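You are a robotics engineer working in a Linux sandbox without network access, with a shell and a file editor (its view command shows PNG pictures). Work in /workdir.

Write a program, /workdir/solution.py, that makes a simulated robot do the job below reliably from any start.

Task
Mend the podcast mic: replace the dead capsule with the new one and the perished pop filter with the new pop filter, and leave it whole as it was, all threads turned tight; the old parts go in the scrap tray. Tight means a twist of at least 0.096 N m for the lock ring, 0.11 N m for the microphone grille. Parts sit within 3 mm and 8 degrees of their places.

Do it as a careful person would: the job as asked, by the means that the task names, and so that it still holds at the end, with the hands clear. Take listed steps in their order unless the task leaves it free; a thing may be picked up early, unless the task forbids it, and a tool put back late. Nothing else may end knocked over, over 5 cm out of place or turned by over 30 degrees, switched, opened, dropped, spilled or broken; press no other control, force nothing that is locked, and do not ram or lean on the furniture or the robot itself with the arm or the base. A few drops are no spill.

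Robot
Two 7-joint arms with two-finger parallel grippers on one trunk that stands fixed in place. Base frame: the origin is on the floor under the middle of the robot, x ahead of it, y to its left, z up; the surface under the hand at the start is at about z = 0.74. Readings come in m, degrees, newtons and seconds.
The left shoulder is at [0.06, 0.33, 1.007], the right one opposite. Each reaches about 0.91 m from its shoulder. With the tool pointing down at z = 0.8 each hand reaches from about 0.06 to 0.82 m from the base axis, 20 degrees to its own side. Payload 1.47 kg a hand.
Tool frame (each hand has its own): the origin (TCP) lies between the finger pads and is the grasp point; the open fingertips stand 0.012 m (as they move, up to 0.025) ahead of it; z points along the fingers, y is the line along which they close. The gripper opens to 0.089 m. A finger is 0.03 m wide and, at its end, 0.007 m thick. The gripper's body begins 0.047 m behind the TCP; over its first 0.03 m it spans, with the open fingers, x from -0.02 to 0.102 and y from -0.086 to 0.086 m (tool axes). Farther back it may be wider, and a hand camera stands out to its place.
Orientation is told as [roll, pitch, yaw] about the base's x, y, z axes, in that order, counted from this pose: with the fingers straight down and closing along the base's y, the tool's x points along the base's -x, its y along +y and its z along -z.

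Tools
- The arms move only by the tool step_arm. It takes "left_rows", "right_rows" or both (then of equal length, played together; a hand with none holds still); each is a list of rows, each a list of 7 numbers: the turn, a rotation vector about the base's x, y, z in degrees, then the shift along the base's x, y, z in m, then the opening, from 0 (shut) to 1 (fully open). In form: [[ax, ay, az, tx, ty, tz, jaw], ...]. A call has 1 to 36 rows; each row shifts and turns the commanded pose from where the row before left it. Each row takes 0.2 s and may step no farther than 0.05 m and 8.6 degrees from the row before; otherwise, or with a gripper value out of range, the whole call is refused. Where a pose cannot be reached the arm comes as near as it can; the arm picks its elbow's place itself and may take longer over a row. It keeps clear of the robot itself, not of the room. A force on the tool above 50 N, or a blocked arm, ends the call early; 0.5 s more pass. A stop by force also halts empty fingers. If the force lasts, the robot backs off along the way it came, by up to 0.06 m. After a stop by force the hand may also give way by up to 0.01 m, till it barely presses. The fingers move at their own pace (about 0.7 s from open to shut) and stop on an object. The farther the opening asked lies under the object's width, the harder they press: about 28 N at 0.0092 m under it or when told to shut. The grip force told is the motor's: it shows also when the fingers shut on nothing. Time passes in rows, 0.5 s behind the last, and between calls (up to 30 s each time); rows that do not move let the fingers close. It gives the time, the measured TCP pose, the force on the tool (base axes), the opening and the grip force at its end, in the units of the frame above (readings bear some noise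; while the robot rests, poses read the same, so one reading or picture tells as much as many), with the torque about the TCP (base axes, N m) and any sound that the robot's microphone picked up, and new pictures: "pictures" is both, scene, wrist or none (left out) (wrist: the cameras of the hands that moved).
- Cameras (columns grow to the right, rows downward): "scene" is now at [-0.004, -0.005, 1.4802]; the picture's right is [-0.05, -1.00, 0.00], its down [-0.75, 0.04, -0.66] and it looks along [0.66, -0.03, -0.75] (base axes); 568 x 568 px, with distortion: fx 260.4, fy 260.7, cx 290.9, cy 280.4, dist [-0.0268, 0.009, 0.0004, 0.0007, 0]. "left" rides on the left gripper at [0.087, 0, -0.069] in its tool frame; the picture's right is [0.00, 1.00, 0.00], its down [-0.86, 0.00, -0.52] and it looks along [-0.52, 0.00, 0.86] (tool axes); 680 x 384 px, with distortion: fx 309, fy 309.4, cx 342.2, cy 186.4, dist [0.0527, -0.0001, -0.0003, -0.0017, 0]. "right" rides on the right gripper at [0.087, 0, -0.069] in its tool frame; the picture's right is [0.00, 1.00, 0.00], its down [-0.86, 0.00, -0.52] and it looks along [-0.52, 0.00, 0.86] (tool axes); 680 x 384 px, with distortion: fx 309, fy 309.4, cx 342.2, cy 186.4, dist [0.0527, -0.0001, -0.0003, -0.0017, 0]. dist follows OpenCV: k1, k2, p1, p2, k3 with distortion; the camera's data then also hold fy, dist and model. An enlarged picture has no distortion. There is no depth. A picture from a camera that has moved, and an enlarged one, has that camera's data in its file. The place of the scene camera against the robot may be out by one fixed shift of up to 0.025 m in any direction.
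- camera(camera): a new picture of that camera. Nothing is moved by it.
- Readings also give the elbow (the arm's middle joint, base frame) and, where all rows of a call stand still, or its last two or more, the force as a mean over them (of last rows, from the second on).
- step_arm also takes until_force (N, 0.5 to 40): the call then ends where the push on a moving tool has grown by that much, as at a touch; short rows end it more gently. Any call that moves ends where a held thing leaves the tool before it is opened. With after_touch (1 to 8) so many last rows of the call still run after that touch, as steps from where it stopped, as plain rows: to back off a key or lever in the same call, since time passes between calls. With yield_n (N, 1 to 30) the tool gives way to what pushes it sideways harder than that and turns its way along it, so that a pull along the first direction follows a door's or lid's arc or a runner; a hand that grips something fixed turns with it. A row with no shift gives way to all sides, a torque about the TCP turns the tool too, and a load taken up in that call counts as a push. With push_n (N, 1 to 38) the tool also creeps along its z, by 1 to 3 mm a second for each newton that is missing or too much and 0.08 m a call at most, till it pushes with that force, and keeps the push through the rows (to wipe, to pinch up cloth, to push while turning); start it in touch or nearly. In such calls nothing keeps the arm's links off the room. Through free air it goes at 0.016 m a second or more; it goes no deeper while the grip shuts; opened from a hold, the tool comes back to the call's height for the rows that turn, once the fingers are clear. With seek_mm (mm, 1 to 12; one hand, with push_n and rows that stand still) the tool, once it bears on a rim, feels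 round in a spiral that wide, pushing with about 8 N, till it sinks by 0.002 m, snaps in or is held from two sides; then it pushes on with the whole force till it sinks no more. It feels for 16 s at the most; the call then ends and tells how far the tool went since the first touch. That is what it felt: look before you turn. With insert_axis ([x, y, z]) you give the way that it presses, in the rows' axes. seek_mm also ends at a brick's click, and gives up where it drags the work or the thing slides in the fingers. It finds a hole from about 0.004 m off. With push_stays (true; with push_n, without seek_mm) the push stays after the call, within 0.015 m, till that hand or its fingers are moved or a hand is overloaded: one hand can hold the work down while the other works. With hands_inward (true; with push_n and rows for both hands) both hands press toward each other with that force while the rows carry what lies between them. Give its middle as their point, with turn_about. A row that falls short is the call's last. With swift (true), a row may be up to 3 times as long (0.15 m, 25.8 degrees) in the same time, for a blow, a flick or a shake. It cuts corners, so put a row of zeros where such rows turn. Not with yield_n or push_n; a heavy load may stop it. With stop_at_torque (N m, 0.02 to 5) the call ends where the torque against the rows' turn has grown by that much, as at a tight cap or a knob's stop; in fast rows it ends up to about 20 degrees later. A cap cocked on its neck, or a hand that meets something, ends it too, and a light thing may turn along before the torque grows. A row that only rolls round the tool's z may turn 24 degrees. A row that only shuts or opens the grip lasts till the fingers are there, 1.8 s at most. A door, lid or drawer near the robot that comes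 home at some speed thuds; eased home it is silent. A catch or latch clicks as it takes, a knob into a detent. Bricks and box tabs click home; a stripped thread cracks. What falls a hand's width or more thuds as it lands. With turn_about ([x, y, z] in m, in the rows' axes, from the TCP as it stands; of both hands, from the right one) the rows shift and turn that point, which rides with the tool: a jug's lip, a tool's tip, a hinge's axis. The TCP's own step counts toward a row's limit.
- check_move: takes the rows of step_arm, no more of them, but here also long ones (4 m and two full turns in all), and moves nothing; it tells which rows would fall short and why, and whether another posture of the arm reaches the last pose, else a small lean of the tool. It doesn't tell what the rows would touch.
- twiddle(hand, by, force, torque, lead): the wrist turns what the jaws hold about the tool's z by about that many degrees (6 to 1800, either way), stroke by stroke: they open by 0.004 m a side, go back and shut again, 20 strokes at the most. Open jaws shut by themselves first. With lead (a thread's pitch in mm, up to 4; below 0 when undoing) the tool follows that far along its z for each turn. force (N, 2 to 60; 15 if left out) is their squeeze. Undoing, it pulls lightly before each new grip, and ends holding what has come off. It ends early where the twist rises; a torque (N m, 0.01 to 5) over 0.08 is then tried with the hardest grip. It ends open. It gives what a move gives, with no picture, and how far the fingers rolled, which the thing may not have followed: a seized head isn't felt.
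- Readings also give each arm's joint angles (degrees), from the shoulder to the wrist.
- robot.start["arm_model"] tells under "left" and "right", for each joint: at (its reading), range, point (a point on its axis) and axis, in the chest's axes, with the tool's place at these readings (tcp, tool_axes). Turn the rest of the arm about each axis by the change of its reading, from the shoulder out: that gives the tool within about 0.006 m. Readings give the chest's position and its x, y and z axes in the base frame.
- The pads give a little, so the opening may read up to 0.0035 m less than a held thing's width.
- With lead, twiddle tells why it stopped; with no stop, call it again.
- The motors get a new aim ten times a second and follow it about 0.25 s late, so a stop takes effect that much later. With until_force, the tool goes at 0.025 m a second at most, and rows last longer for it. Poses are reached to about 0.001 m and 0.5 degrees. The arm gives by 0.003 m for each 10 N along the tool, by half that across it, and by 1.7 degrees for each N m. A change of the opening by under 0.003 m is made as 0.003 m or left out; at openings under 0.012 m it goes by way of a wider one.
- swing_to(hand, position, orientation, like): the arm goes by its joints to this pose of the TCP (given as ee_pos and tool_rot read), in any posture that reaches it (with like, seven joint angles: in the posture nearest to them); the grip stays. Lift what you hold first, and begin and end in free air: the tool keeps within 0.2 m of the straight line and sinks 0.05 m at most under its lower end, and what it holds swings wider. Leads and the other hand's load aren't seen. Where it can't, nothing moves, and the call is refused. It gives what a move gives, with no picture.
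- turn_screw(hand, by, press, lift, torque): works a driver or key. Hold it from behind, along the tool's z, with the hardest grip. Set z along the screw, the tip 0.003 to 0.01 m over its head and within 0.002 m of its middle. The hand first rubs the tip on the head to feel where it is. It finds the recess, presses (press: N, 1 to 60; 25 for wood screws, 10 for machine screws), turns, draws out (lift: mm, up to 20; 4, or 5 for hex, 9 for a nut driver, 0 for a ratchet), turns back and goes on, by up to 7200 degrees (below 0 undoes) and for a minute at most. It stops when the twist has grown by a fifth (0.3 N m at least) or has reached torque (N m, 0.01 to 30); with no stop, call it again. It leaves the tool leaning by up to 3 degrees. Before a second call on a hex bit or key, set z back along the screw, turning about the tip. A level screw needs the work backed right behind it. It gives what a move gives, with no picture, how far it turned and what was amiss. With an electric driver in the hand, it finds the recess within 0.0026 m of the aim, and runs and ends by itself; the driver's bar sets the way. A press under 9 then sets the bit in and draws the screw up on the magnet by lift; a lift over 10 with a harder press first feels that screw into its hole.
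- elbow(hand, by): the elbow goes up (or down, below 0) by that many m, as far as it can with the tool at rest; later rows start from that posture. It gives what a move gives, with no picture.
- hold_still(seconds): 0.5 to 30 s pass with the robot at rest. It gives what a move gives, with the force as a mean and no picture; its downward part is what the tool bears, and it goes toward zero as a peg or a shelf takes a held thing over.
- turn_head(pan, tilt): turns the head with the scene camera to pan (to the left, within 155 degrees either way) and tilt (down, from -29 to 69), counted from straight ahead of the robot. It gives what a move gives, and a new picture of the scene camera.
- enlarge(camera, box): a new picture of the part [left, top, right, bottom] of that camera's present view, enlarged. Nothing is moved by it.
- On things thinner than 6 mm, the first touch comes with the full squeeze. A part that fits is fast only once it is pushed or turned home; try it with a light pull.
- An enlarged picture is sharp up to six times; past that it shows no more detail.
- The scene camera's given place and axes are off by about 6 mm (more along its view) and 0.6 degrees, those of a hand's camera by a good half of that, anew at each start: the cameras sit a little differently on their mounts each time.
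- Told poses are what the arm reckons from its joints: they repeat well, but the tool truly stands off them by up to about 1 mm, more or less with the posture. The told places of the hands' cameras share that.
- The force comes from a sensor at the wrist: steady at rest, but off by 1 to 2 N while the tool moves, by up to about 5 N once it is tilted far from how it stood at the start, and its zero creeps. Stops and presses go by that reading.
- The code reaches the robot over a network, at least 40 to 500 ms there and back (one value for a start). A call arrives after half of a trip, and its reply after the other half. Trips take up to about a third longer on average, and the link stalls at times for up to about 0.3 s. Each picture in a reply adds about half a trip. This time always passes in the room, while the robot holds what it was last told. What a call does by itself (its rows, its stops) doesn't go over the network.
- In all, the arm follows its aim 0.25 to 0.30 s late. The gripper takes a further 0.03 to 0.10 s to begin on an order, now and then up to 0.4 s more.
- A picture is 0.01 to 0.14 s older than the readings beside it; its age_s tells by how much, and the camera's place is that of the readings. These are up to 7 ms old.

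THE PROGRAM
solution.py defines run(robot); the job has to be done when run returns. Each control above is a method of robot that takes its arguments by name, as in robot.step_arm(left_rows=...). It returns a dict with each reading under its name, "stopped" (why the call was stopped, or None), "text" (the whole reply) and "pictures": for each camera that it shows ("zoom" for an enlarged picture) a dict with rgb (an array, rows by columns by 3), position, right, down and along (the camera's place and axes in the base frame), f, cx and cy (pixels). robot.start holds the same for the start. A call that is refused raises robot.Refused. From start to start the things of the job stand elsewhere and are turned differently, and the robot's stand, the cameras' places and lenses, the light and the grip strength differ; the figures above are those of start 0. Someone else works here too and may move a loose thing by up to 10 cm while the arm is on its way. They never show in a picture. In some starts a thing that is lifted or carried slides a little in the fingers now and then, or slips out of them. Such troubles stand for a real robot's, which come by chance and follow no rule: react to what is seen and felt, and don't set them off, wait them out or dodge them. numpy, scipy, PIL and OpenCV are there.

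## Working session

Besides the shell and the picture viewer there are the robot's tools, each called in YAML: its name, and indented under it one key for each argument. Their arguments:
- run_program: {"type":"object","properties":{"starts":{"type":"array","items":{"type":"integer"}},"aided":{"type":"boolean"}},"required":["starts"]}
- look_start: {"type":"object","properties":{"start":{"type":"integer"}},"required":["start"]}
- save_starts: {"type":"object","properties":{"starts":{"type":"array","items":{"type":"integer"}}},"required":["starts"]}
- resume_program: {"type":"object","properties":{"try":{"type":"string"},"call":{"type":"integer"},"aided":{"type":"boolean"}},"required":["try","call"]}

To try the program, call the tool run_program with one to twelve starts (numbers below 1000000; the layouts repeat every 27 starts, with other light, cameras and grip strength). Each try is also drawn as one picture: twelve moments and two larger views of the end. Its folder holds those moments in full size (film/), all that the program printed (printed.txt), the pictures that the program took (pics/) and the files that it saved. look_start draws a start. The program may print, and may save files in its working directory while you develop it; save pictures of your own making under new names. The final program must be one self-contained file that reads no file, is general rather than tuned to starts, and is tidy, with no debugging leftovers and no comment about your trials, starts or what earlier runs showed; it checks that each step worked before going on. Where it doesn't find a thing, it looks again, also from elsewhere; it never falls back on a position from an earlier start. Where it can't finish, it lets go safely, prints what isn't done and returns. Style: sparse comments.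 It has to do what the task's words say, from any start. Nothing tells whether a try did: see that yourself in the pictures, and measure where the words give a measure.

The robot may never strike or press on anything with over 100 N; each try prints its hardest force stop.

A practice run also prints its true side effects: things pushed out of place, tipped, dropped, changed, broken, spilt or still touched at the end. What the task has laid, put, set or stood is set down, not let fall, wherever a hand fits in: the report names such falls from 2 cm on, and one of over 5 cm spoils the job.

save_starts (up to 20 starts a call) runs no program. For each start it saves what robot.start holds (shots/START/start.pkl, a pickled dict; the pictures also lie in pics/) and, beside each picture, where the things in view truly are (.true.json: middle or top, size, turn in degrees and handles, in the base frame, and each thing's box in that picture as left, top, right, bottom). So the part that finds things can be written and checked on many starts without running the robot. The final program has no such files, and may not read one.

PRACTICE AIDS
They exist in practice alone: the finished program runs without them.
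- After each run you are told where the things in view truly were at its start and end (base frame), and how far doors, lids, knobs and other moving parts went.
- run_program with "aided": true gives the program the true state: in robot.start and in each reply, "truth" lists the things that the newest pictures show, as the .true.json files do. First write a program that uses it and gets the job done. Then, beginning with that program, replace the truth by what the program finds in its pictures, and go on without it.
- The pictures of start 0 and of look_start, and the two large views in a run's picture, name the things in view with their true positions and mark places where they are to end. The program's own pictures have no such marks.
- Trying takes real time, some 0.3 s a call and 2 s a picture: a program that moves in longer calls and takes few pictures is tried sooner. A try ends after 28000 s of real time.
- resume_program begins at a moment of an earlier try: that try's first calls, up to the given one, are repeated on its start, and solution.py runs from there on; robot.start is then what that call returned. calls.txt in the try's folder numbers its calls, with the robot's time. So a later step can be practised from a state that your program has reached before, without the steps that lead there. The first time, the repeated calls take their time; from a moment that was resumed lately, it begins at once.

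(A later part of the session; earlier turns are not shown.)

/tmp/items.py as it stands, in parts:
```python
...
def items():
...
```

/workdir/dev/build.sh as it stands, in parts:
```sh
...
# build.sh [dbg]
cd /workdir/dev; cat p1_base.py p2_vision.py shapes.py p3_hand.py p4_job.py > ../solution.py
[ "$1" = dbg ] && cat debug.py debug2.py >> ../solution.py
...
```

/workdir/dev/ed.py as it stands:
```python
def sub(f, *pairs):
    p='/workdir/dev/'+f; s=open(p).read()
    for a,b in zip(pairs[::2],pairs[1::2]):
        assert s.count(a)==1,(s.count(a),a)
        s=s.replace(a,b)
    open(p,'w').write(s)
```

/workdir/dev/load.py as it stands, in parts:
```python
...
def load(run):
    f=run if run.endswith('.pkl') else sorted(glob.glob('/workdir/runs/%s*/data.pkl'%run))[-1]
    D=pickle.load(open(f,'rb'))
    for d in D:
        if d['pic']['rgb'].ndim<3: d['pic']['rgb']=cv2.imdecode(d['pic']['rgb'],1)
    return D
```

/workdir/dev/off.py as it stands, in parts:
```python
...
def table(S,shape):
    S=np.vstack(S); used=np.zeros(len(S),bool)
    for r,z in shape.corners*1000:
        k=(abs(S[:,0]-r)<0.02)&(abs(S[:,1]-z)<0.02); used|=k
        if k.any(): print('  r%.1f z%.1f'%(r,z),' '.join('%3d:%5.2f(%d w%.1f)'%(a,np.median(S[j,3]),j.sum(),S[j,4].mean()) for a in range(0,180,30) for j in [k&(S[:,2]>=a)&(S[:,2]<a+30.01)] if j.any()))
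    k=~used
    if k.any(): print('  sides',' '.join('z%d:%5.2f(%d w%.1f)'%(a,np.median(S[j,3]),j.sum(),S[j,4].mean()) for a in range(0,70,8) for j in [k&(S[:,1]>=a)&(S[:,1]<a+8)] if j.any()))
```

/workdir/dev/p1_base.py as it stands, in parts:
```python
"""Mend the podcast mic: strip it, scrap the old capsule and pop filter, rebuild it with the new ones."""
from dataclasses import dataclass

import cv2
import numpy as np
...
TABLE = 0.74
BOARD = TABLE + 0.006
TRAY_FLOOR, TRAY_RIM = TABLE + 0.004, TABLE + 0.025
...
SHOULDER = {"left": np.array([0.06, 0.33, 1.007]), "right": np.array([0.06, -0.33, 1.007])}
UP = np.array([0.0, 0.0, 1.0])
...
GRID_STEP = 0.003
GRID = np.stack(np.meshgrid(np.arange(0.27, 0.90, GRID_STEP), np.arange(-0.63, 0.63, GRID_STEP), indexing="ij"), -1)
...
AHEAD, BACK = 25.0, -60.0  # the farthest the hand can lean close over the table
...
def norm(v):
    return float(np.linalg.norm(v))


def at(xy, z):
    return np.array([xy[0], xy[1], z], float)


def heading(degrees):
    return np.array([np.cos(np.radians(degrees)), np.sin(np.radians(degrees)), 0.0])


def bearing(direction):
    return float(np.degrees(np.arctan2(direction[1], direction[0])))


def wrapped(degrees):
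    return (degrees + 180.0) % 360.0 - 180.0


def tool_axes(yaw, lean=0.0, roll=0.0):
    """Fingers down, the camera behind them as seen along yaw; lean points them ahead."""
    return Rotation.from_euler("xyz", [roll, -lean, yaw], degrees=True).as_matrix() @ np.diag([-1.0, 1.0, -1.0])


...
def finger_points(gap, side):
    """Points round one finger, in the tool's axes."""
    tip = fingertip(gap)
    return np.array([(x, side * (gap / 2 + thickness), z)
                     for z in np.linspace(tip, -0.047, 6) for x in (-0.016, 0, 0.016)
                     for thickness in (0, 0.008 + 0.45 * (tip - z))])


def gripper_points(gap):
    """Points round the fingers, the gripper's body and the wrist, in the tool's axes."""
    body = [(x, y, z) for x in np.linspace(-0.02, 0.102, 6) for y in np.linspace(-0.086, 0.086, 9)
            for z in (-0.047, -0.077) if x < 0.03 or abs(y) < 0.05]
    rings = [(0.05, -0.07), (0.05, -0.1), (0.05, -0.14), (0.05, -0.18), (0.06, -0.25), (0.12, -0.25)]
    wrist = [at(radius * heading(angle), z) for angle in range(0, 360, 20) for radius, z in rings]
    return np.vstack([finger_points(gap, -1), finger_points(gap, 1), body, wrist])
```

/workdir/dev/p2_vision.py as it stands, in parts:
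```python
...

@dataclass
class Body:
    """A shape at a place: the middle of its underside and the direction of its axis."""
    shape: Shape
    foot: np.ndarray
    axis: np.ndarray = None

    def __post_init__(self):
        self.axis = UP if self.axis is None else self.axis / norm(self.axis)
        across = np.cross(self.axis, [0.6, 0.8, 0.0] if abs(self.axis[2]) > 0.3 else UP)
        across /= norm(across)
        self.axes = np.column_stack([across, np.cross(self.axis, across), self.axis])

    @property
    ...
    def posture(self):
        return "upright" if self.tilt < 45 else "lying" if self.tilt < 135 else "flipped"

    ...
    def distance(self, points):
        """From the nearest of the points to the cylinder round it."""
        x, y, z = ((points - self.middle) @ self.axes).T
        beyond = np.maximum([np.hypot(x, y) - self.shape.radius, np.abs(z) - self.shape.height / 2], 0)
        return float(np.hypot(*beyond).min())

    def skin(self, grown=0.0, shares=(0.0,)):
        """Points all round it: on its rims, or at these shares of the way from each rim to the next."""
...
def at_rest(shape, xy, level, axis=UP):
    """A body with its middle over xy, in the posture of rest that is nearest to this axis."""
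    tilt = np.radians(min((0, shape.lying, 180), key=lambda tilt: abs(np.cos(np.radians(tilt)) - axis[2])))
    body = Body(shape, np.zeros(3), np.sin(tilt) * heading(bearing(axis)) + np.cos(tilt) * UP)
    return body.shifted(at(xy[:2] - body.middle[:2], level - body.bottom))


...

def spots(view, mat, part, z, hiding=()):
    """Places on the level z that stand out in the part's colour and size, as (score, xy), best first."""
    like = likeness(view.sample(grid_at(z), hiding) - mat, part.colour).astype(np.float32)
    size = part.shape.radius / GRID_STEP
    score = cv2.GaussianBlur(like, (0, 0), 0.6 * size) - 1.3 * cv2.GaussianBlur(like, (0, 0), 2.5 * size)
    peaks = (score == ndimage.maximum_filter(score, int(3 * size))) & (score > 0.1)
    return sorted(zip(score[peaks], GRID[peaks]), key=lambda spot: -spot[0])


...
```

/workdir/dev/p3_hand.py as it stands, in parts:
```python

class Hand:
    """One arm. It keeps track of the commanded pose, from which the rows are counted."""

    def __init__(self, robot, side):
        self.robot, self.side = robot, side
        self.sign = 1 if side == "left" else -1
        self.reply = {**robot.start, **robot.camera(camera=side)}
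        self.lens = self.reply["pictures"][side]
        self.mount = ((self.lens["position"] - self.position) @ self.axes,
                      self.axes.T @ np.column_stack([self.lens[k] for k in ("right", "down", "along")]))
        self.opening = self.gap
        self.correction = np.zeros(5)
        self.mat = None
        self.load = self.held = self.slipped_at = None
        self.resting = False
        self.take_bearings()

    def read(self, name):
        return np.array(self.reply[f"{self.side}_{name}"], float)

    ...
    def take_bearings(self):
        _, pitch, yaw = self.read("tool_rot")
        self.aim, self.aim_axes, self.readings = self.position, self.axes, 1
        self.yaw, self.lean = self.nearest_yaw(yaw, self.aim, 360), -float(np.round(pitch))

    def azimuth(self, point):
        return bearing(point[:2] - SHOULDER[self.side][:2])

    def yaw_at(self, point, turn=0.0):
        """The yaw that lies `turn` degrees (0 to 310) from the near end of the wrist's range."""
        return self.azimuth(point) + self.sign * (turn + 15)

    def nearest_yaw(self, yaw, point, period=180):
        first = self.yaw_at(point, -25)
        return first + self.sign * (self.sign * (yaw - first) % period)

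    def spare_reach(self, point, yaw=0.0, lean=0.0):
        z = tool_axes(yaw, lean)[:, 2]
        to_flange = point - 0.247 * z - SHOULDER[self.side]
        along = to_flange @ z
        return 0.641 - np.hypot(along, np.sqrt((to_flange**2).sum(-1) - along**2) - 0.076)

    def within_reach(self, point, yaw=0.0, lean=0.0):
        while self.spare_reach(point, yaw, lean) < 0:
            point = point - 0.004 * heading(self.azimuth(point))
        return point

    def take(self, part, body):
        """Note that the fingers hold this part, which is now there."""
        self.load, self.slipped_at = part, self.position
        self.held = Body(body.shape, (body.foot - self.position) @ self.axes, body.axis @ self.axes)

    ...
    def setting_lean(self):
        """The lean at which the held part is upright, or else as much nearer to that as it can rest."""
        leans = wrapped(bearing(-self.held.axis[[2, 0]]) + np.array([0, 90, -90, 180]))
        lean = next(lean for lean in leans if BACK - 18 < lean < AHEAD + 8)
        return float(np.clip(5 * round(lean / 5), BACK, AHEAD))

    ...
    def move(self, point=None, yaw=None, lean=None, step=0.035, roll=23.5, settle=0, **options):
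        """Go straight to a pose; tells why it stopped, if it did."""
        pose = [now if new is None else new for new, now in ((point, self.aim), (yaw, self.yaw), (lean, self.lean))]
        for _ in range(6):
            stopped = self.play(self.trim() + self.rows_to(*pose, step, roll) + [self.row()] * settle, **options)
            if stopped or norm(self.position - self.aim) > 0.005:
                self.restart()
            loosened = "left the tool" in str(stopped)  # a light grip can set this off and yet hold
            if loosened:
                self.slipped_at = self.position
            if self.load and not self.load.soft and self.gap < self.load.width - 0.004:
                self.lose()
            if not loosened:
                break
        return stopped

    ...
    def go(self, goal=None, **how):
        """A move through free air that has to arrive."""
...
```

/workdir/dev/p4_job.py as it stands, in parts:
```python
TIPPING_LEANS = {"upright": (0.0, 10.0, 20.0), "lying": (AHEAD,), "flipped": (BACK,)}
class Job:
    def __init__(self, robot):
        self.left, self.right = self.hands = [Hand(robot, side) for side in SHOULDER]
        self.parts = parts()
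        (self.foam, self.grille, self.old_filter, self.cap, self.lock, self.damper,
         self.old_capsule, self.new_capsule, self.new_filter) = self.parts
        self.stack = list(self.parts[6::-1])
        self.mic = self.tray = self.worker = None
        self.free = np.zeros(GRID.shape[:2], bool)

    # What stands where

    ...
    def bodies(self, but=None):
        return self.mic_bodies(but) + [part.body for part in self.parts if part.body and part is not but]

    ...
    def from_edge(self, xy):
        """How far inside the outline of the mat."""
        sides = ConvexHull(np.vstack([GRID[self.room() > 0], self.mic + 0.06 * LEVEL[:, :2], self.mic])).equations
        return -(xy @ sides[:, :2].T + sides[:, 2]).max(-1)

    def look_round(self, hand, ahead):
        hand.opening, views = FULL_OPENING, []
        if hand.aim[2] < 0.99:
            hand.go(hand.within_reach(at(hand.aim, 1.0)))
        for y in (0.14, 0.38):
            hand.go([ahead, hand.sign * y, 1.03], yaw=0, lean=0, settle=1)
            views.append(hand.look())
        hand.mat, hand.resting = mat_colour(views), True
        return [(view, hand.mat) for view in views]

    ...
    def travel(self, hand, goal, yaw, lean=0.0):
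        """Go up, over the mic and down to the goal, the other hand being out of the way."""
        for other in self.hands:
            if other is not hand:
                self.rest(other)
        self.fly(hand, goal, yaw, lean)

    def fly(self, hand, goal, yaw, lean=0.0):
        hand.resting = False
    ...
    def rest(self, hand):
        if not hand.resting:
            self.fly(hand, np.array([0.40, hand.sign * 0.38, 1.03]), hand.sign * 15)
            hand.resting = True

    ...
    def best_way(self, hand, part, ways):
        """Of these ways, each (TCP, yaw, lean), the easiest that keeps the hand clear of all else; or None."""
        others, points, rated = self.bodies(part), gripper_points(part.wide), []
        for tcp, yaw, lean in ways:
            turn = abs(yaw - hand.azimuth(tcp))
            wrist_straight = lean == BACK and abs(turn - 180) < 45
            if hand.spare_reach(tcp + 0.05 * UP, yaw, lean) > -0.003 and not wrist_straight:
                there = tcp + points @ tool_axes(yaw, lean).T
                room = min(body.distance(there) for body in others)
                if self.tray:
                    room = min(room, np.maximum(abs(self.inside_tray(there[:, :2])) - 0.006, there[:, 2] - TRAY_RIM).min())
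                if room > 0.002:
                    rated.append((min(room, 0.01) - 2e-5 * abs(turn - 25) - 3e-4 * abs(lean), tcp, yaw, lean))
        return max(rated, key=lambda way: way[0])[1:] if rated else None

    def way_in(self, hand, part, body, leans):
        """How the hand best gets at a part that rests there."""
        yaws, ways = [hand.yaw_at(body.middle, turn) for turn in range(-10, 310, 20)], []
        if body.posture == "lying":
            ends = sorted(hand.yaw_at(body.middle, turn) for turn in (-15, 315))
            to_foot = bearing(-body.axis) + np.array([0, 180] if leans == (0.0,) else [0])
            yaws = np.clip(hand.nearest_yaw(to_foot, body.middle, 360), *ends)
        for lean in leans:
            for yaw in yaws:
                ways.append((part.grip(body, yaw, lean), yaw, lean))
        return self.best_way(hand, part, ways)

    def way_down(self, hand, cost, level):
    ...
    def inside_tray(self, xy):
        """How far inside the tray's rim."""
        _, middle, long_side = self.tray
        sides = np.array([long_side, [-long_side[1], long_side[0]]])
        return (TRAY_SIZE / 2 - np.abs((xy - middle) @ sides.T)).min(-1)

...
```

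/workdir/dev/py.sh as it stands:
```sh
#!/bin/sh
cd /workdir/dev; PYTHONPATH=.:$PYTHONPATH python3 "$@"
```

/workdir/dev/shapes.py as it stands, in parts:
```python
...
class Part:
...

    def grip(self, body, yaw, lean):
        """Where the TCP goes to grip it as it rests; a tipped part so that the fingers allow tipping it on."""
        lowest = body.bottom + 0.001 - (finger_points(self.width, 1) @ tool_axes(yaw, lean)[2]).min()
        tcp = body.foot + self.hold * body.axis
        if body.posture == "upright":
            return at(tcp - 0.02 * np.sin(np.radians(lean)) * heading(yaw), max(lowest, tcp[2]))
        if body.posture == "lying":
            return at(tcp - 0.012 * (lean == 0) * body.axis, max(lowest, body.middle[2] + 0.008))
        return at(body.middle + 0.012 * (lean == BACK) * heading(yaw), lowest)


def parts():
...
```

```bash
cd /workdir/dev; cat > /tmp/e.py <<'EOF'
from ed import sub
sub('p3_hand.py',
'''        self.yaw, self.lean = self.nearest_yaw(yaw, self.aim, 360), -float(np.round(pitch))
''',
'''        by_wrist = self.yaw_at(self.aim, self.read("joint angles")[6] + 165)
        self.yaw, self.lean = by_wrist + wrapped(yaw - by_wrist), -float(np.round(pitch))
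''',
'''    def nearest_yaw(self, yaw, point, period=180):
        first = self.yaw_at(point, -25)
        return first + self.sign * (self.sign * (yaw - first) % period)
''',
'''    def nearest_yaw(self, yaw, point):
        """The yaw within the wrist's range that points most nearly this way."""
        turn = (self.sign * (yaw - self.yaw_at(point)) + 30) % 360 - 30
        return self.yaw_at(point, np.clip(turn, -15, 315))
''',
'''        self.load = self.held = self.slipped_at = None
''','''        self.load = self.held = self.held_gap = self.slipped_at = None
''',
'''        self.load, self.slipped_at = part, self.position
''','''        self.load, self.held_gap, self.slipped_at = part, self.gap, self.position
''',
'''self.gap < self.load.width - 0.004:''','''self.gap < min(self.held_gap - 0.003, self.opening + 0.002):''',
'''        leans = wrapped(bearing(-self.held.axis[[2, 0]]) + np.array([0, 90, -90, 180]))
''','''        if abs(self.held.axis[1]) > 0.7:
            return 0.0
        leans = wrapped(bearing(-self.held.axis[[2, 0]]) + np.array([0, 90, -90, 180]))
''')
sub('shapes.py',
'''    def grip(self, body, yaw, lean):
        """Where the TCP goes to grip it as it rests; a tipped part so that the fingers allow tipping it on."""
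        lowest = body.bottom + 0.001 - (finger_points(self.width, 1) @ tool_axes(yaw, lean)[2]).min()
        tcp = body.foot + self.hold * body.axis
''','''    def surplus(self, body, yaw):
        """By how much it is wider between the fingers than when they hold it by its sides."""
        endwise = abs(body.axis @ heading(yaw + 90)) > 0.7
        return (self.shape.height - self.width) * endwise

    def grip(self, body, yaw, lean):
        """Where the TCP goes to grip it as it rests; a tipped part so that the fingers allow tipping it on."""
        surplus = self.surplus(body, yaw)
        lowest = body.bottom + 0.001 - (finger_points(self.width + surplus, 1) @ tool_axes(yaw, lean)[2]).min()
        tcp = body.middle + 0.012 * body.axis if surplus else body.foot + self.hold * body.axis
''')
sub('p4_job.py',
'''        self.free = np.zeros(GRID.shape[:2], bool)
''','''        self.free = np.zeros(GRID.shape[:2], bool)
        self.heading_for, self.failures = None, []
''',
'''        if hand.aim[2] < 0.99:
            hand.go(hand.within_reach(at(hand.aim, 1.0)))
''','''        if hand.aim[2] < 0.99:
            hand.go(hand.within_reach(at(hand.aim, 1.0)))
        if abs(hand.yaw) > 80:
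            hand.go(yaw=0)
''',
'''                self.rest(other)
        self.fly(hand, goal, yaw, lean)
''','''                self.rest(other)
        self.heading_for = goal[:2], yaw
        self.fly(hand, goal, yaw, lean)
''',
'''        """Of these ways, each (TCP, yaw, lean), the easiest that keeps the hand clear of all else; or None."""
        others, points, rated = self.bodies(part), gripper_points(part.wide), []
        for tcp, yaw, lean in ways:
            turn = abs(yaw - hand.azimuth(tcp))
            wrist_straight = lean == BACK and abs(turn - 180) < 45
            if hand.spare_reach(tcp + 0.05 * UP, yaw, lean) > -0.003 and not wrist_straight:
                there = tcp + points @ tool_axes(yaw, lean).T
                room = min(body.distance(there) for body in others)
                if self.tray:
                    room = min(room, np.maximum(abs(self.inside_tray(there[:, :2])) - 0.006, there[:, 2] - TRAY_RIM).min())
                if room > 0.002:
                    rated.append((min(room, 0.01) - 2e-5 * abs(turn - 25) - 3e-4 * abs(lean), tcp, yaw, lean))
        return max(rated, key=lambda way: way[0])[1:] if rated else None
''','''        """Of these ways, the easiest that keeps the hand clear of all else; or None."""
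        others, rated = self.bodies(part), []
        for way in ways:
            turn = abs(way.yaw - hand.azimuth(way.tcp))
            wrist_straight = way.lean == BACK and abs(turn - 180) < 45
            if wrist_straight or hand.spare_reach(way.tcp + 0.05 * UP, way.yaw, way.lean) < -0.003:
                continue
            points = way.tcp + gripper_points(way.opening) @ tool_axes(way.yaw, way.lean).T
            room = min(body.distance(points) for body in others)
            if self.tray:
                from_rim = np.maximum(abs(self.inside_tray(points[:, :2])) - 0.006, points[:, 2] - TRAY_RIM)
                room = min(room, from_rim.min())
            if room > 0.002:
                off_mat = np.sum(~self.free[cells(points[points[:, 2] < BOARD + 0.015])])
                failures = sum(norm(xy - way.tcp[:2]) < 0.025 and abs(wrapped(2 * (yaw - way.yaw))) < 80
                               for xy, yaw in self.failures)
                effort = 2e-5 * abs(turn - 25) + 3e-4 * abs(way.lean) + 0.3 * abs(way.aside)
                rated.append((min(room, 0.01) - 0.004 * min(off_mat, 3) - 0.02 * failures - effort, way))
        return max(rated, key=lambda way: way[0])[1] if rated else None
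''',
'''        yaws, ways = [hand.yaw_at(body.middle, turn) for turn in range(-10, 310, 20)], []
        if body.posture == "lying":
            ends = sorted(hand.yaw_at(body.middle, turn) for turn in (-15, 315))
            to_foot = bearing(-body.axis) + np.array([0, 180] if leans == (0.0,) else [0])
            yaws = np.clip(hand.nearest_yaw(to_foot, body.middle, 360), *ends)
        for lean in leans:
            for yaw in yaws:
                ways.append((part.grip(body, yaw, lean), yaw, lean))
        return self.best_way(hand, part, ways)
''','''        yaws = [hand.yaw_at(body.middle, turn) for turn in range(-10, 310, 20)]
        if body.posture == "lying":
            turns = range(0, 360, 90) if anyhow else [0]
            yaws = [hand.nearest_yaw(bearing(-body.axis) + turn, body.middle) for turn in turns]
        ways = []
        for yaw, lean, aside in product(yaws, leans, (0, -0.007, 0.007) if anyhow else [0]):
            opening = max(part.wide * (not part.surplus(body, yaw)), part.width + part.surplus(body, yaw) + 0.018)
            ways.append(Way(part.grip(body, yaw, lean) + aside * heading(yaw), yaw, lean, opening, aside))
        return self.best_way(hand, part, ways)
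''',
'def way_in(self, hand, part, body, leans):','def way_in(self, hand, part, body, leans, anyhow=False):')
sub('p1_base.py','from dataclasses import dataclass\n','from dataclasses import dataclass\nfrom itertools import product\n')
sub('p3_hand.py','''

class Hand:''','''

@dataclass
class Way:
    """A pose of the hand at a part on the table."""
    tcp: np.ndarray
    yaw: float
    lean: float
    opening: float
    aside: float = 0.0  # how far off the middle of the pads the part is


class Hand:''')
sub('p2_vision.py','''def spots(view''','''def cells(points):
    """The indices of the grid's cells under these points."""
    indices = np.round((points[:, :2] - GRID[0, 0]) / GRID_STEP).astype(int)
    return tuple(np.clip(indices, 0, np.array(GRID.shape[:2]) - 1).T)


def spots(view''')
EOF
./py.sh /tmp/e.py && cat > fake.py <<'EOF'
import sys,glob,pickle
src=''.join(open('/workdir/dev/%s.py'%f).read() for f in ('p1_base','p2_vision','shapes','p3_hand','p4_job'))
exec(src)
def states(run): return pickle.load(open(sorted(glob.glob('/workdir/runs/%s*/states.pkl'%run))[-1],'rb'))
def fake(S):
    j=Job.__new__(Job); j.hands=[]; j.failures=[]
    for side in SHOULDER:
        h=Hand.__new__(Hand); h.side=side; h.sign=1 if side=='left' else -1; h.load=None; j.hands.append(h)
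    j.left,j.right=j.hands; j.parts=parts()
    (j.foam, j.grille, j.old_filter, j.cap, j.lock, j.damper, j.old_capsule, j.new_capsule, j.new_filter) = j.parts
    j.mic=np.array(S['mic']); j.tray=tuple(np.array(v) for v in S['tray']); j.worker=j.left if S['worker']=='left' else j.right
    j.free=np.unpackbits(np.frombuffer(S['free'],np.uint8))[:GRID[...,0].size].reshape(GRID.shape[:2])>0
    P={p.name:p for p in j.parts}; j.stack=[P[n] for n in S['stack']]
    for n,(b,near) in S['parts'].items(): P[n].body=b and Body(P[n].shape,np.array(b[0]),np.array(b[1]))
    return j
EOF
cat > /tmp/fe.py <<'EOF'
from fake import *
rng=np.random.default_rng(0)
from collections import Counter
for run in ('062_start19','062_start17','061_start12','062_start15'):
    ST=states(run); k=[k for k in ST if ST[k][0]=='scrap'][0]
    j=fake(ST[k][2])
    for part in (j.new_capsule,j.lock,j.grille):
        keep=part.body; C=Counter(); bad=[]
        n=0
        while n<120:
            xy=j.mic+rng.uniform(-.2,.2,2)
            if norm(xy-j.mic)>.2 or j.from_edge(xy)<0.01: continue
            ax=heading(rng.uniform(0,360)) if rng.random()<.7 else UP
            b=at_rest(part.shape,xy,TABLE,ax)
            if min(o.distance(b.skin()) for o in j.bodies(part))<0.0005 or j.inside_tray(xy)>-.02: continue
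            n+=1; part.body=b
            def ok(): 
                if any(j.way_in(h,part,b,TIPPING_LEANS[b.posture]) for h in j.hands): return 'tip'
                if any(j.way_in(h,part,b,(0.,),True) for h in j.hands): return 'any'
                if any(j.way_in(h,part,b,(10.,20.),True) for h in j.hands): return 'anylean'
            r=ok()
            if not r:
                old={p:p.body for p in j.parts if p is not part}
                for p in old: p.body=None
                r=ok() and 'cleared'
                for p in old: p.body=old[p]
            C[r]+=1
            if not r: bad.append('%s d%.0f x%.2f t%.0f'%(b.posture[0],1000*norm(xy-j.mic),xy[0],1000*j.inside_tray(xy)))
        part.body=keep
        print(run,part.name,dict(C),bad)
EOF
time ./py.sh /tmp/fe.py
```

```text
062_start19 new capsule {'cleared': 9, 'tip': 72, None: 3, 'anylean': 6, 'any': 30} ['l d89 x0.66 t-180', 'l d87 x0.60 t-188', 'l d90 x0.61 t-105']
062_start19 lock ring {'tip': 66, 'cleared': 11, 'any': 38, 'anylean': 3, None: 2} ['l d86 x0.50 t-125', 'l d184 x0.50 t-24']
062_start19 grille {'tip': 77, 'any': 30, 'anylean': 10, 'cleared': 2, None: 1} ['l d172 x0.51 t-24']
062_start17 new capsule {'anylean': 15, 'tip': 38, 'cleared': 10, 'any': 27, None: 30} ['l d177 x0.83 t-207', 'l d87 x0.71 t-80', 'l d169 x0.84 t-147', 'l d112 x0.79 t-126', 'l d166 x0.84 t-116', 'l d124 x0.79 t-98', 'u d140 x0.82 t-130', 'l d190 x0.85 t-109', 'l d140 x0.80 t-74', 'l d85 x0.76 t-167', 'u d85 x0.76 t-157', 'l d139 x0.81 t-161', 'l d135 x0.80 t-90', 'l d137 x0.76 t-39', 'l d175 x0.84 t-163', 'u d200 x0.84 t-96', 'u d109 x0.78 t-145', 'u d85 x0.75 t-111', 'l d136 x0.74 t-32', 'l d104 x0.76 t-196', 'l d87 x0.74 t-94', 'l d120 x0.79 t-153', 'l d167 x0.82 t-82', 'l d97 x0.69 t-254', 'u d124 x0.80 t-153',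 'l d108 x0.77 t-194', 'u d195 x0.86 t-130', 'l d188 x0.78 t-27', 'l d149 x0.81 t-80', 'l d185 x0.83 t-81']
062_start17 lock ring {None: 28, 'anylean': 18, 'tip': 43, 'any': 26, 'cleared': 5} ['l d81 x0.75 t-185', 'l d123 x0.79 t-99', 'l d88 x0.74 t-206', 'l d117 x0.79 t-173', 'u d183 x0.86 t-133', 'l d100 x0.75 t-82', 'u d133 x0.81 t-116', 'l d106 x0.78 t-125', 'l d87 x0.75 t-99', 'u d89 x0.74 t-93', 'l d168 x0.83 t-100', 'l d106 x0.74 t-69', 'l d196 x0.85 t-109', 'l d109 x0.78 t-163', 'l d97 x0.76 t-105', 'l d105 x0.78 t-163', 'l d90 x0.75 t-103', 'l d174 x0.84 t-118', 'l d114 x0.79 t-158', 'l d191 x0.82 t-74', 'l d182 x0.85 t-125', 'l d182 x0.81 t-55', 'l d149 x0.81 t-72', 'l d131 x0.79 t-79', 'l d189 x0.80 t-42', 'l d85 x0.69 t-82', 'u d152 x0.83 t-138', 'l d150 x0.82 t-104']
062_start17 grille {'tip': 54, None: 35, 'anylean': 12, 'any': 18, 'cleared': 1} ['l d174 x0.84 t-189', 'l d126 x0.80 t-98', 'l d138 x0.71 t-28', 'l d149 x0.82 t-97', 'l d177 x0.84 t-105', 'l d129 x0.78 t-67', 'l d154 x0.83 t-118', 'u d156 x0.81 t-72', 'u d199 x0.86 t-186', 'l d162 x0.84 t-113', 'l d193 x0.86 t-183', 'l d186 x0.80 t-53', 'l d100 x0.75 t-79', 'l d131 x0.70 t-35', 'l d104 x0.75 t-80', 'u d190 x0.86 t-162', 'u d143 x0.81 t-79', 'l d135 x0.68 t-36', 'l d181 x0.83 t-87', 'l d165 x0.84 t-118', 'u d194 x0.87 t-158', 'l d172 x0.83 t-92', 'l d105 x0.77 t-176', 'u d155 x0.82 t-95', 'u d119 x0.77 t-76', 'l d116 x0.75 t-63', 'l d150 x0.81 t-190', 'l d131 x0.80 t-106', 'l d199 x0.87 t-160', 'u d162 x0.82 t-81', 'l d175 x0.84 t-168', 'l d186 x0.85 t-124', 'l d196 x0.86 t-128', 'l d193 x0.78 t-21', 'u d180 x0.85 t-121']
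061_start12 new capsule {'tip': 65, 'any': 46, 'cleared': 6, 'anylean': 1, None: 2} ['l d86 x0.49 t-265', 'l d91 x0.47 t-92']
061_start12 lock ring {'any': 31, 'tip': 83, None: 2, 'cleared': 2, 'anylean': 2} ['l d87 x0.55 t-148', 'l d88 x0.39 t-187']
061_start12 grille {'tip': 87, 'any': 31, 'anylean': 1, 'cleared': 1} []Traceback (most recent call last):
  File "/tmp/fe.py", line 5, in <module>
    ST=states(run); k=[k for k in ST if ST[k][0]=='scrap'][0]
                      ~~~~~~~~~~~~~~~~~~~~~~~~~~~~~~~~~~~~^^^
IndexError: list index out of range

real	1m44.884s
user	1m40.297s
sys	0m3.518s
```

```bash
cd /workdir/dev; wc -l *.py; cat p1_base.py
```

```text
   59 debug.py
   59 debug2.py
   13 dsheet.py
    6 ed.py
   22 exp_thread.py
   15 fake.py
   14 last.py
   60 lib.py
    7 load.py
   48 off.py
   75 p1_base.py
  416 p2_vision.py
  215 p3_hand.py
  631 p4_job.py
  167 proto.py
   23 res.py
   66 shapes.py
   16 sheet.py
 1912 total
"""Mend the podcast mic: strip it, scrap the old capsule and pop filter, rebuild it with the new ones."""
from dataclasses import dataclass
from itertools import product

import cv2
import numpy as np
from scipy import ndimage
from scipy.optimize import least_squares
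from scipy.spatial import ConvexHull
from scipy.spatial.transform import Rotation

TABLE = 0.74
BOARD = TABLE + 0.006
TRAY_FLOOR, TRAY_RIM = TABLE + 0.004, TABLE + 0.025
FULL_OPENING = 0.089
SHOULDER = {"left": np.array([0.06, 0.33, 1.007]), "right": np.array([0.06, -0.33, 1.007])}
UP = np.array([0.0, 0.0, 1.0])
LEVEL = np.eye(3)[:2]
GRID_STEP = 0.003
GRID = np.stack(np.meshgrid(np.arange(0.27, 0.90, GRID_STEP), np.arange(-0.63, 0.63, GRID_STEP), indexing="ij"), -1)
BLACK = 12
TRAY_SIZE = np.array([0.15, 0.12])
TRAY_COLOUR = (1.1, 0.1, -0.65)
AHEAD, BACK = 25.0, -60.0  # the farthest the hand can lean close over the table


class Trouble(Exception):
    """A step that cannot be done."""


def norm(v):
    return float(np.linalg.norm(v))


def at(xy, z):
    return np.array([xy[0], xy[1], z], float)


def heading(degrees):
    return np.array([np.cos(np.radians(degrees)), np.sin(np.radians(degrees)), 0.0])


def bearing(direction):
    return float(np.degrees(np.arctan2(direction[1], direction[0])))


def wrapped(degrees):
    return (degrees + 180.0) % 360.0 - 180.0


def tool_axes(yaw, lean=0.0, roll=0.0):
    """Fingers down, the camera behind them as seen along yaw; lean points them ahead."""
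    return Rotation.from_euler("xyz", [roll, -lean, yaw], degrees=True).as_matrix() @ np.diag([-1.0, 1.0, -1.0])


def fingertip(gap):
    """How far the fingertips stand ahead of the TCP."""
    return np.sqrt(0.055**2 - (gap / 2 - 0.009) ** 2) - 0.030


def finger_points(gap, side):
    """Points round one finger, in the tool's axes."""
    tip = fingertip(gap)
    return np.array([(x, side * (gap / 2 + thickness), z)
                     for z in np.linspace(tip, -0.047, 6) for x in (-0.016, 0, 0.016)
                     for thickness in (0, 0.008 + 0.45 * (tip - z))])


def gripper_points(gap):
    """Points round the fingers, the gripper's body and the wrist, in the tool's axes."""
    body = [(x, y, z) for x in np.linspace(-0.02, 0.102, 6) for y in np.linspace(-0.086, 0.086, 9)
            for z in (-0.047, -0.077) if x < 0.03 or abs(y) < 0.05]
    rings = [(0.05, -0.07), (0.05, -0.1), (0.05, -0.14), (0.05, -0.18), (0.06, -0.25), (0.12, -0.25)]
    wrist = [at(radius * heading(angle), z) for angle in range(0, 360, 20) for radius, z in rings]
    return np.vstack([finger_points(gap, -1), finger_points(gap, 1), body, wrist])
```

```bash
cd /workdir/dev; cat p3_hand.py; cat shapes.py
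```

```text
@dataclass
class Way:
    """A pose of the hand at a part on the table."""
    tcp: np.ndarray
    yaw: float
    lean: float
    opening: float
    aside: float = 0.0  # how far off the middle of the pads the part is


class Hand:
    """One arm. It keeps track of the commanded pose, from which the rows are counted."""

    def __init__(self, robot, side):
        self.robot, self.side = robot, side
        self.sign = 1 if side == "left" else -1
        self.reply = {**robot.start, **robot.camera(camera=side)}
        self.lens = self.reply["pictures"][side]
        self.mount = ((self.lens["position"] - self.position) @ self.axes,
                      self.axes.T @ np.column_stack([self.lens[k] for k in ("right", "down", "along")]))
        self.opening = self.gap
        self.correction = np.zeros(5)
        self.mat = None
        self.load = self.held = self.held_gap = self.slipped_at = None
        self.resting = False
        self.take_bearings()

    def read(self, name):
        return np.array(self.reply[f"{self.side}_{name}"], float)

    @property
    def position(self):
        return self.read("ee_pos")

    @property
    def axes(self):
        roll, pitch, yaw = self.read("tool_rot")
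        return tool_axes(yaw, -pitch, roll)

    @property
    def gap(self):
        return float(self.read("finger_gap"))

    def take_bearings(self):
        _, pitch, yaw = self.read("tool_rot")
        self.aim, self.aim_axes, self.readings = self.position, self.axes, 1
        by_wrist = self.yaw_at(self.aim, self.read("joint angles")[6] + 165)
        self.yaw, self.lean = by_wrist + wrapped(yaw - by_wrist), -float(np.round(pitch))

    def azimuth(self, point):
        return bearing(point[:2] - SHOULDER[self.side][:2])

    def yaw_at(self, point, turn=0.0):
        """The yaw that lies `turn` degrees (0 to 310) from the near end of the wrist's range."""
        return self.azimuth(point) + self.sign * (turn + 15)

    def nearest_yaw(self, yaw, point):
        """The yaw within the wrist's range that points most nearly this way."""
        turn = (self.sign * (yaw - self.yaw_at(point)) + 30) % 360 - 30
        return self.yaw_at(point, np.clip(turn, -15, 315))

    def spare_reach(self, point, yaw=0.0, lean=0.0):
        z = tool_axes(yaw, lean)[:, 2]
        to_flange = point - 0.247 * z - SHOULDER[self.side]
        along = to_flange @ z
        return 0.641 - np.hypot(along, np.sqrt((to_flange**2).sum(-1) - along**2) - 0.076)

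    def within_reach(self, point, yaw=0.0, lean=0.0):
        while self.spare_reach(point, yaw, lean) < 0:
            point = point - 0.004 * heading(self.azimuth(point))
        return point

    def take(self, part, body):
        """Note that the fingers hold this part, which is now there."""
        self.load, self.held_gap, self.slipped_at = part, self.gap, self.position
        self.held = Body(body.shape, (body.foot - self.position) @ self.axes, body.axis @ self.axes)

    def lose(self):
        part, self.load = self.load, None
        part.near, part.upset = self.slipped_at[:2], True
        raise Trouble(f"the {part.name} slipped out of the fingers")

    @property
    def carried(self):
        return Body(self.held.shape, self.position + self.axes @ self.held.foot, self.axes @ self.held.axis)

    @property
    def hang(self):
        """How far the fingers and what they hold reach below the TCP."""
        return max(0.025, self.position[2] - self.carried.bottom) if self.load else 0.025

    @property
    def setting_lean(self):
        """The lean at which the held part is upright, or else as much nearer to that as it can rest."""
        if abs(self.held.axis[1]) > 0.7:
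            return 0.0
        leans = wrapped(bearing(-self.held.axis[[2, 0]]) + np.array([0, 90, -90, 180]))
        lean = next(lean for lean in leans if BACK - 18 < lean < AHEAD + 8)
        return float(np.clip(5 * round(lean / 5), BACK, AHEAD))

    @property
    def low(self):
        """The height of the TCP below which it might meet a part standing on the table."""
        return TABLE + GRILLE.height + 0.005 + self.hang

    def call(self, control, **arguments):
        self.reply = {**self.reply, **getattr(self.robot, control)(**arguments)}
        return self.reply["stopped"]

    def play(self, rows, **options):
        for first in range(0, len(rows), 36):
            part = [[float(v) for v in row] for row in rows[first:first + 36]]
            if self.call("step_arm", **{f"{self.side}_rows": part}, **options):
                break
        return self.reply["stopped"]

    def row(self, turn=(0, 0, 0), shift=(0, 0, 0)):
        return [*turn, *shift, min(1.0, max(0.0, self.opening / FULL_OPENING))]

    def turn_to(self, axes):
        turn = Rotation.from_matrix(axes @ self.aim_axes.T).as_rotvec(degrees=True)
        self.aim_axes = axes
        return turn

    def rows_to(self, point, yaw, lean, step, roll):
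        only_roll = abs(lean) + abs(self.lean) < 0.01 and norm(point - self.aim) < 0.003
        angle = np.hypot(yaw - self.yaw, lean - self.lean)
        count = int(max(1, np.ceil(norm(point - self.aim) / step), np.ceil(angle / (roll if only_roll else 8))))
        rows, origin = [], self.aim
        for share in np.arange(1, count + 1) / count:
            shift = np.round(origin + share * (point - origin) - self.aim, 4)  # rows count in tenths of a mm
            axes = tool_axes(self.yaw + share * (yaw - self.yaw), self.lean + share * (lean - self.lean))
            rows.append(self.row(self.turn_to(axes), shift))
            self.aim = self.aim + shift
        self.yaw, self.lean = yaw, lean
        return rows

    def trim(self):
        """Rows that take out what the orientation has drifted."""
        turn = self.turn_to(tool_axes(self.yaw, self.lean))
        count = int(np.ceil(norm(turn) / 8)) if norm(turn) > 0.005 else 0
        return [self.row(turn / max(count, 1))] * count

    def move(self, point=None, yaw=None, lean=None, step=0.035, roll=23.5, settle=0, **options):
        """Go straight to a pose; tells why it stopped, if it did."""
        pose = [now if new is None else new for new, now in ((point, self.aim), (yaw, self.yaw), (lean, self.lean))]
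        for _ in range(6):
            stopped = self.play(self.trim() + self.rows_to(*pose, step, roll) + [self.row()] * settle, **options)
            if stopped or norm(self.position - self.aim) > 0.005:
                self.restart()
            loosened = "left the tool" in str(stopped)  # a light grip can set this off and yet hold
            if loosened:
                self.slipped_at = self.position
            if self.load and not self.load.soft and self.gap < min(self.held_gap - 0.003, self.opening + 0.002):
                self.lose()
            if not loosened:
                break
        return stopped

    def restart(self):
        """After a stop the rows count from where the tool is."""
        self.yaw += wrapped(self.read("tool_rot")[2] - self.yaw)
        self.aim, self.aim_axes, self.readings = self.position, self.axes, 0
        if abs(self.lean + self.read("tool_rot")[1]) > 6:
            self.lean = -float(self.read("tool_rot")[1])

    def go(self, goal=None, **how):
        """A move through free air that has to arrive."""
        goal = np.array(self.aim if goal is None else goal, float)
        stopped = self.move(goal, **how)
        if not stopped and norm(self.position - goal) > 0.005:
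            stopped = self.move(goal, **how)
        if stopped or norm(self.position - goal) > 0.005:
            raise Trouble(f"the {self.side} hand did not get to {np.round(goal, 3)}")
        drift = Rotation.from_matrix(self.axes @ self.aim_axes.T).as_rotvec() * [1, 1, 0]
        if norm(self.position - self.aim) > 0.0015 or norm(drift) > 0.009:
            self.readings = 0
        self.readings += 1
        gain = max(0.12, 1 / (self.readings + 0.3))
        self.aim = self.aim + gain * (self.position - self.aim)
        self.aim_axes = Rotation.from_rotvec(gain * drift).as_matrix() @ self.aim_axes

    def raise_elbow(self):
        """Rolling the wrist swings the elbow aside, in the end up to a joint's limit."""
        if abs((self.read("elbow") - SHOULDER[self.side]) @ heading(self.azimuth(self.aim) + 90)) > 0.08:
            self.call("elbow", hand=self.side, by=0.3)
            self.restart()

    def lower(self, z, force, xy=None, step=0.005):
        """Go down to z by feel; tells whether something was touched."""
        return bool(self.move(at(self.aim if xy is None else xy, z), step=step, until_force=force))

    def jaws(self, opening, settle=0):
        self.opening = opening
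        self.play([self.row()] * (1 + settle))

    def view(self, picture):
        return View(self.reply["pictures"][picture], self.position, self.axes, self.gap, self.mount, self.correction)

    def look(self):
        self.call("camera", camera=self.side)
        return self.view(self.side)

    def zoom(self, point, radius):
        """An enlarged picture of what lies within radius of a point."""
        lens = self.lens
        height, width = lens["rgb"].shape[:2]
        x, y, z = ((point - self.position) @ self.axes - self.mount[0] - self.correction[:3]) @ self.mount[1]
        middle = np.array([lens["cx"], lens["cy"]]) + lens["f"] * np.array([x, y]) / max(z, 0.03)
        half = np.clip(lens["f"] * radius / max(z, 0.03), 32, height / 2) * np.array([width / height, 1])
        middle = np.clip(middle, half, [width, height] - half)
        self.call("enlarge", camera=self.side, box=[int(v) for v in (*(middle - half), *(middle + half))])
        return self.view("zoom")


STAND = Shape((0, 0), (65.5, 0), (65.8, 9.9), (0, 14))
NECK = Shape((0, 0), (14.5, 0), (14.5, 58), (23.6, 86), (0, 86))
HEAD = Shape((11, -9), (23.6, 0), (19.4, 0), (19.3, 6.8), (18.3, 8), (14, 8), (13.9, 23.6), (13, 24.3), (11, 24.1))
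FOAM = Shape((0, 48), (23.5, 44), (23.5, 0), (27.4, 0), (28.8, 3.8), (28.9, 39.3), (26.4, 48.6), (21.6, 53), (12, 56),
             (0, 57))
GRILLE = Shape((0, 60), (19.8, 58), (19.8, 0), (23.2, 0), (23.2, 12), (22.8, 12.1), (22.8, 56), (21.3, 62), (17.5, 65),
               (8, 66.7), (0, 67), blur=0.001)
FILTER = Shape((0, 13), (14.1, 13), (14.1, 0), (17.9, 0), (18, 16.9), (16.8, 18), (0, 18))
LOCK = Shape((14.6, 0), (17.3, 0), (17.5, 20.4), (16.6, 21.2), (11.1, 21.1), (11.2, 17.9), (14.6, 17.9))
DAMPER = Shape((10.9, 0), (13.7, 0), (13.8, 8.4), (13.1, 9), (10.9, 9))
CAP = Shape((0, 7.5), (10.7, 7.5), (10.7, 0), (13.4, 0), (13.5, 9.5), (12.3, 10.6), (0, 10.6))
CAPSULE = Shape((0, 0), (9.2, 0), (10.4, 1.2), (10.4, 14.2), (13.7, 14.2), (13.8, 16.3), (10.5, 16.6), (10.5, 36.3),
                (8.8, 37.7), (8.3, 37.7), (8.3, 37.6), (0, 37.6), lying=99)


@dataclass(eq=False)
class Part:
    name: str
    shape: Shape
    colour: tuple      # log of red by green, of blue by green and of brightness, less the mat's
    seat: float        # height of its underside on the mic
    hold: float        # how far above its underside the TCP grips it
    width: float       # where it is gripped
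    squeeze: float     # the opening asked for
    pitch: float = 0.0
    body: Body = None  # where it was last seen, when off the mic
    near: tuple = None  # where to look first, when it has gone missing
    upset: bool = False  # whether it may have fallen over

    @property
    def soft(self):
        return self.shape in (FOAM, FILTER)

    @property
    def wide(self):
        return 2 * self.shape.radius + 0.016

    def surplus(self, body, yaw):
        """By how much it is wider between the fingers than when they hold it by its sides."""
        endwise = abs(body.axis @ heading(yaw + 90)) > 0.7
        return (self.shape.height - self.width) * endwise

    def grip(self, body, yaw, lean):
        """Where the TCP goes to grip it as it rests; a tipped part so that the fingers allow tipping it on."""
        surplus = self.surplus(body, yaw)
        lowest = body.bottom + 0.001 - (finger_points(self.width + surplus, 1) @ tool_axes(yaw, lean)[2]).min()
        tcp = body.middle + 0.012 * body.axis if surplus else body.foot + self.hold * body.axis
        if body.posture == "upright":
            return at(tcp - 0.02 * np.sin(np.radians(lean)) * heading(yaw), max(lowest, tcp[2]))
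        if body.posture == "lying":
            return at(tcp - 0.012 * (lean == 0) * body.axis, max(lowest, body.middle[2] + 0.008))
        return at(body.middle + 0.012 * (lean == BACK) * heading(yaw), lowest)


def parts():
    return (Part("foam windshield", FOAM, (0.33, -1.1, -0.25), 0.846, 0.028, 0.0554, 0.0554),
            Part("grille", GRILLE, (0.08, 0.05, -0.2), 0.826, 0.047, 0.045, 0.039, pitch=0.001),
            Part("perished pop filter", FILTER, (0.3, -0.28, -0.5), 0.865, 0.029, 0.035, 0.0346),
            Part("resonator cap", CAP, (0.09, 0.03, 0.35), 0.8663, 0.0262, 0.0265, 0.021),
            Part("lock ring", LOCK, (0.08, 0.04, -0.35), 0.844, 0.0265, 0.034, 0.028, pitch=0.00125),
            Part("damping ring", DAMPER, (-0.5, -0.39, -0.6), 0.8526, 0.0265, 0.0273, 0.022),
            Part("dead capsule", CAPSULE, (0.13, 0.03, -0.85), 0.836, 0.044, 0.0208, 0.014),
            Part("new capsule", CAPSULE, (0.47, -1.0, -0.7), 0.836, 0.044, 0.0208, 0.014),
            Part("new pop filter", FILTER, (-0.36, 0.45, -0.5), 0.865, 0.029, 0.035, 0.0346))
```

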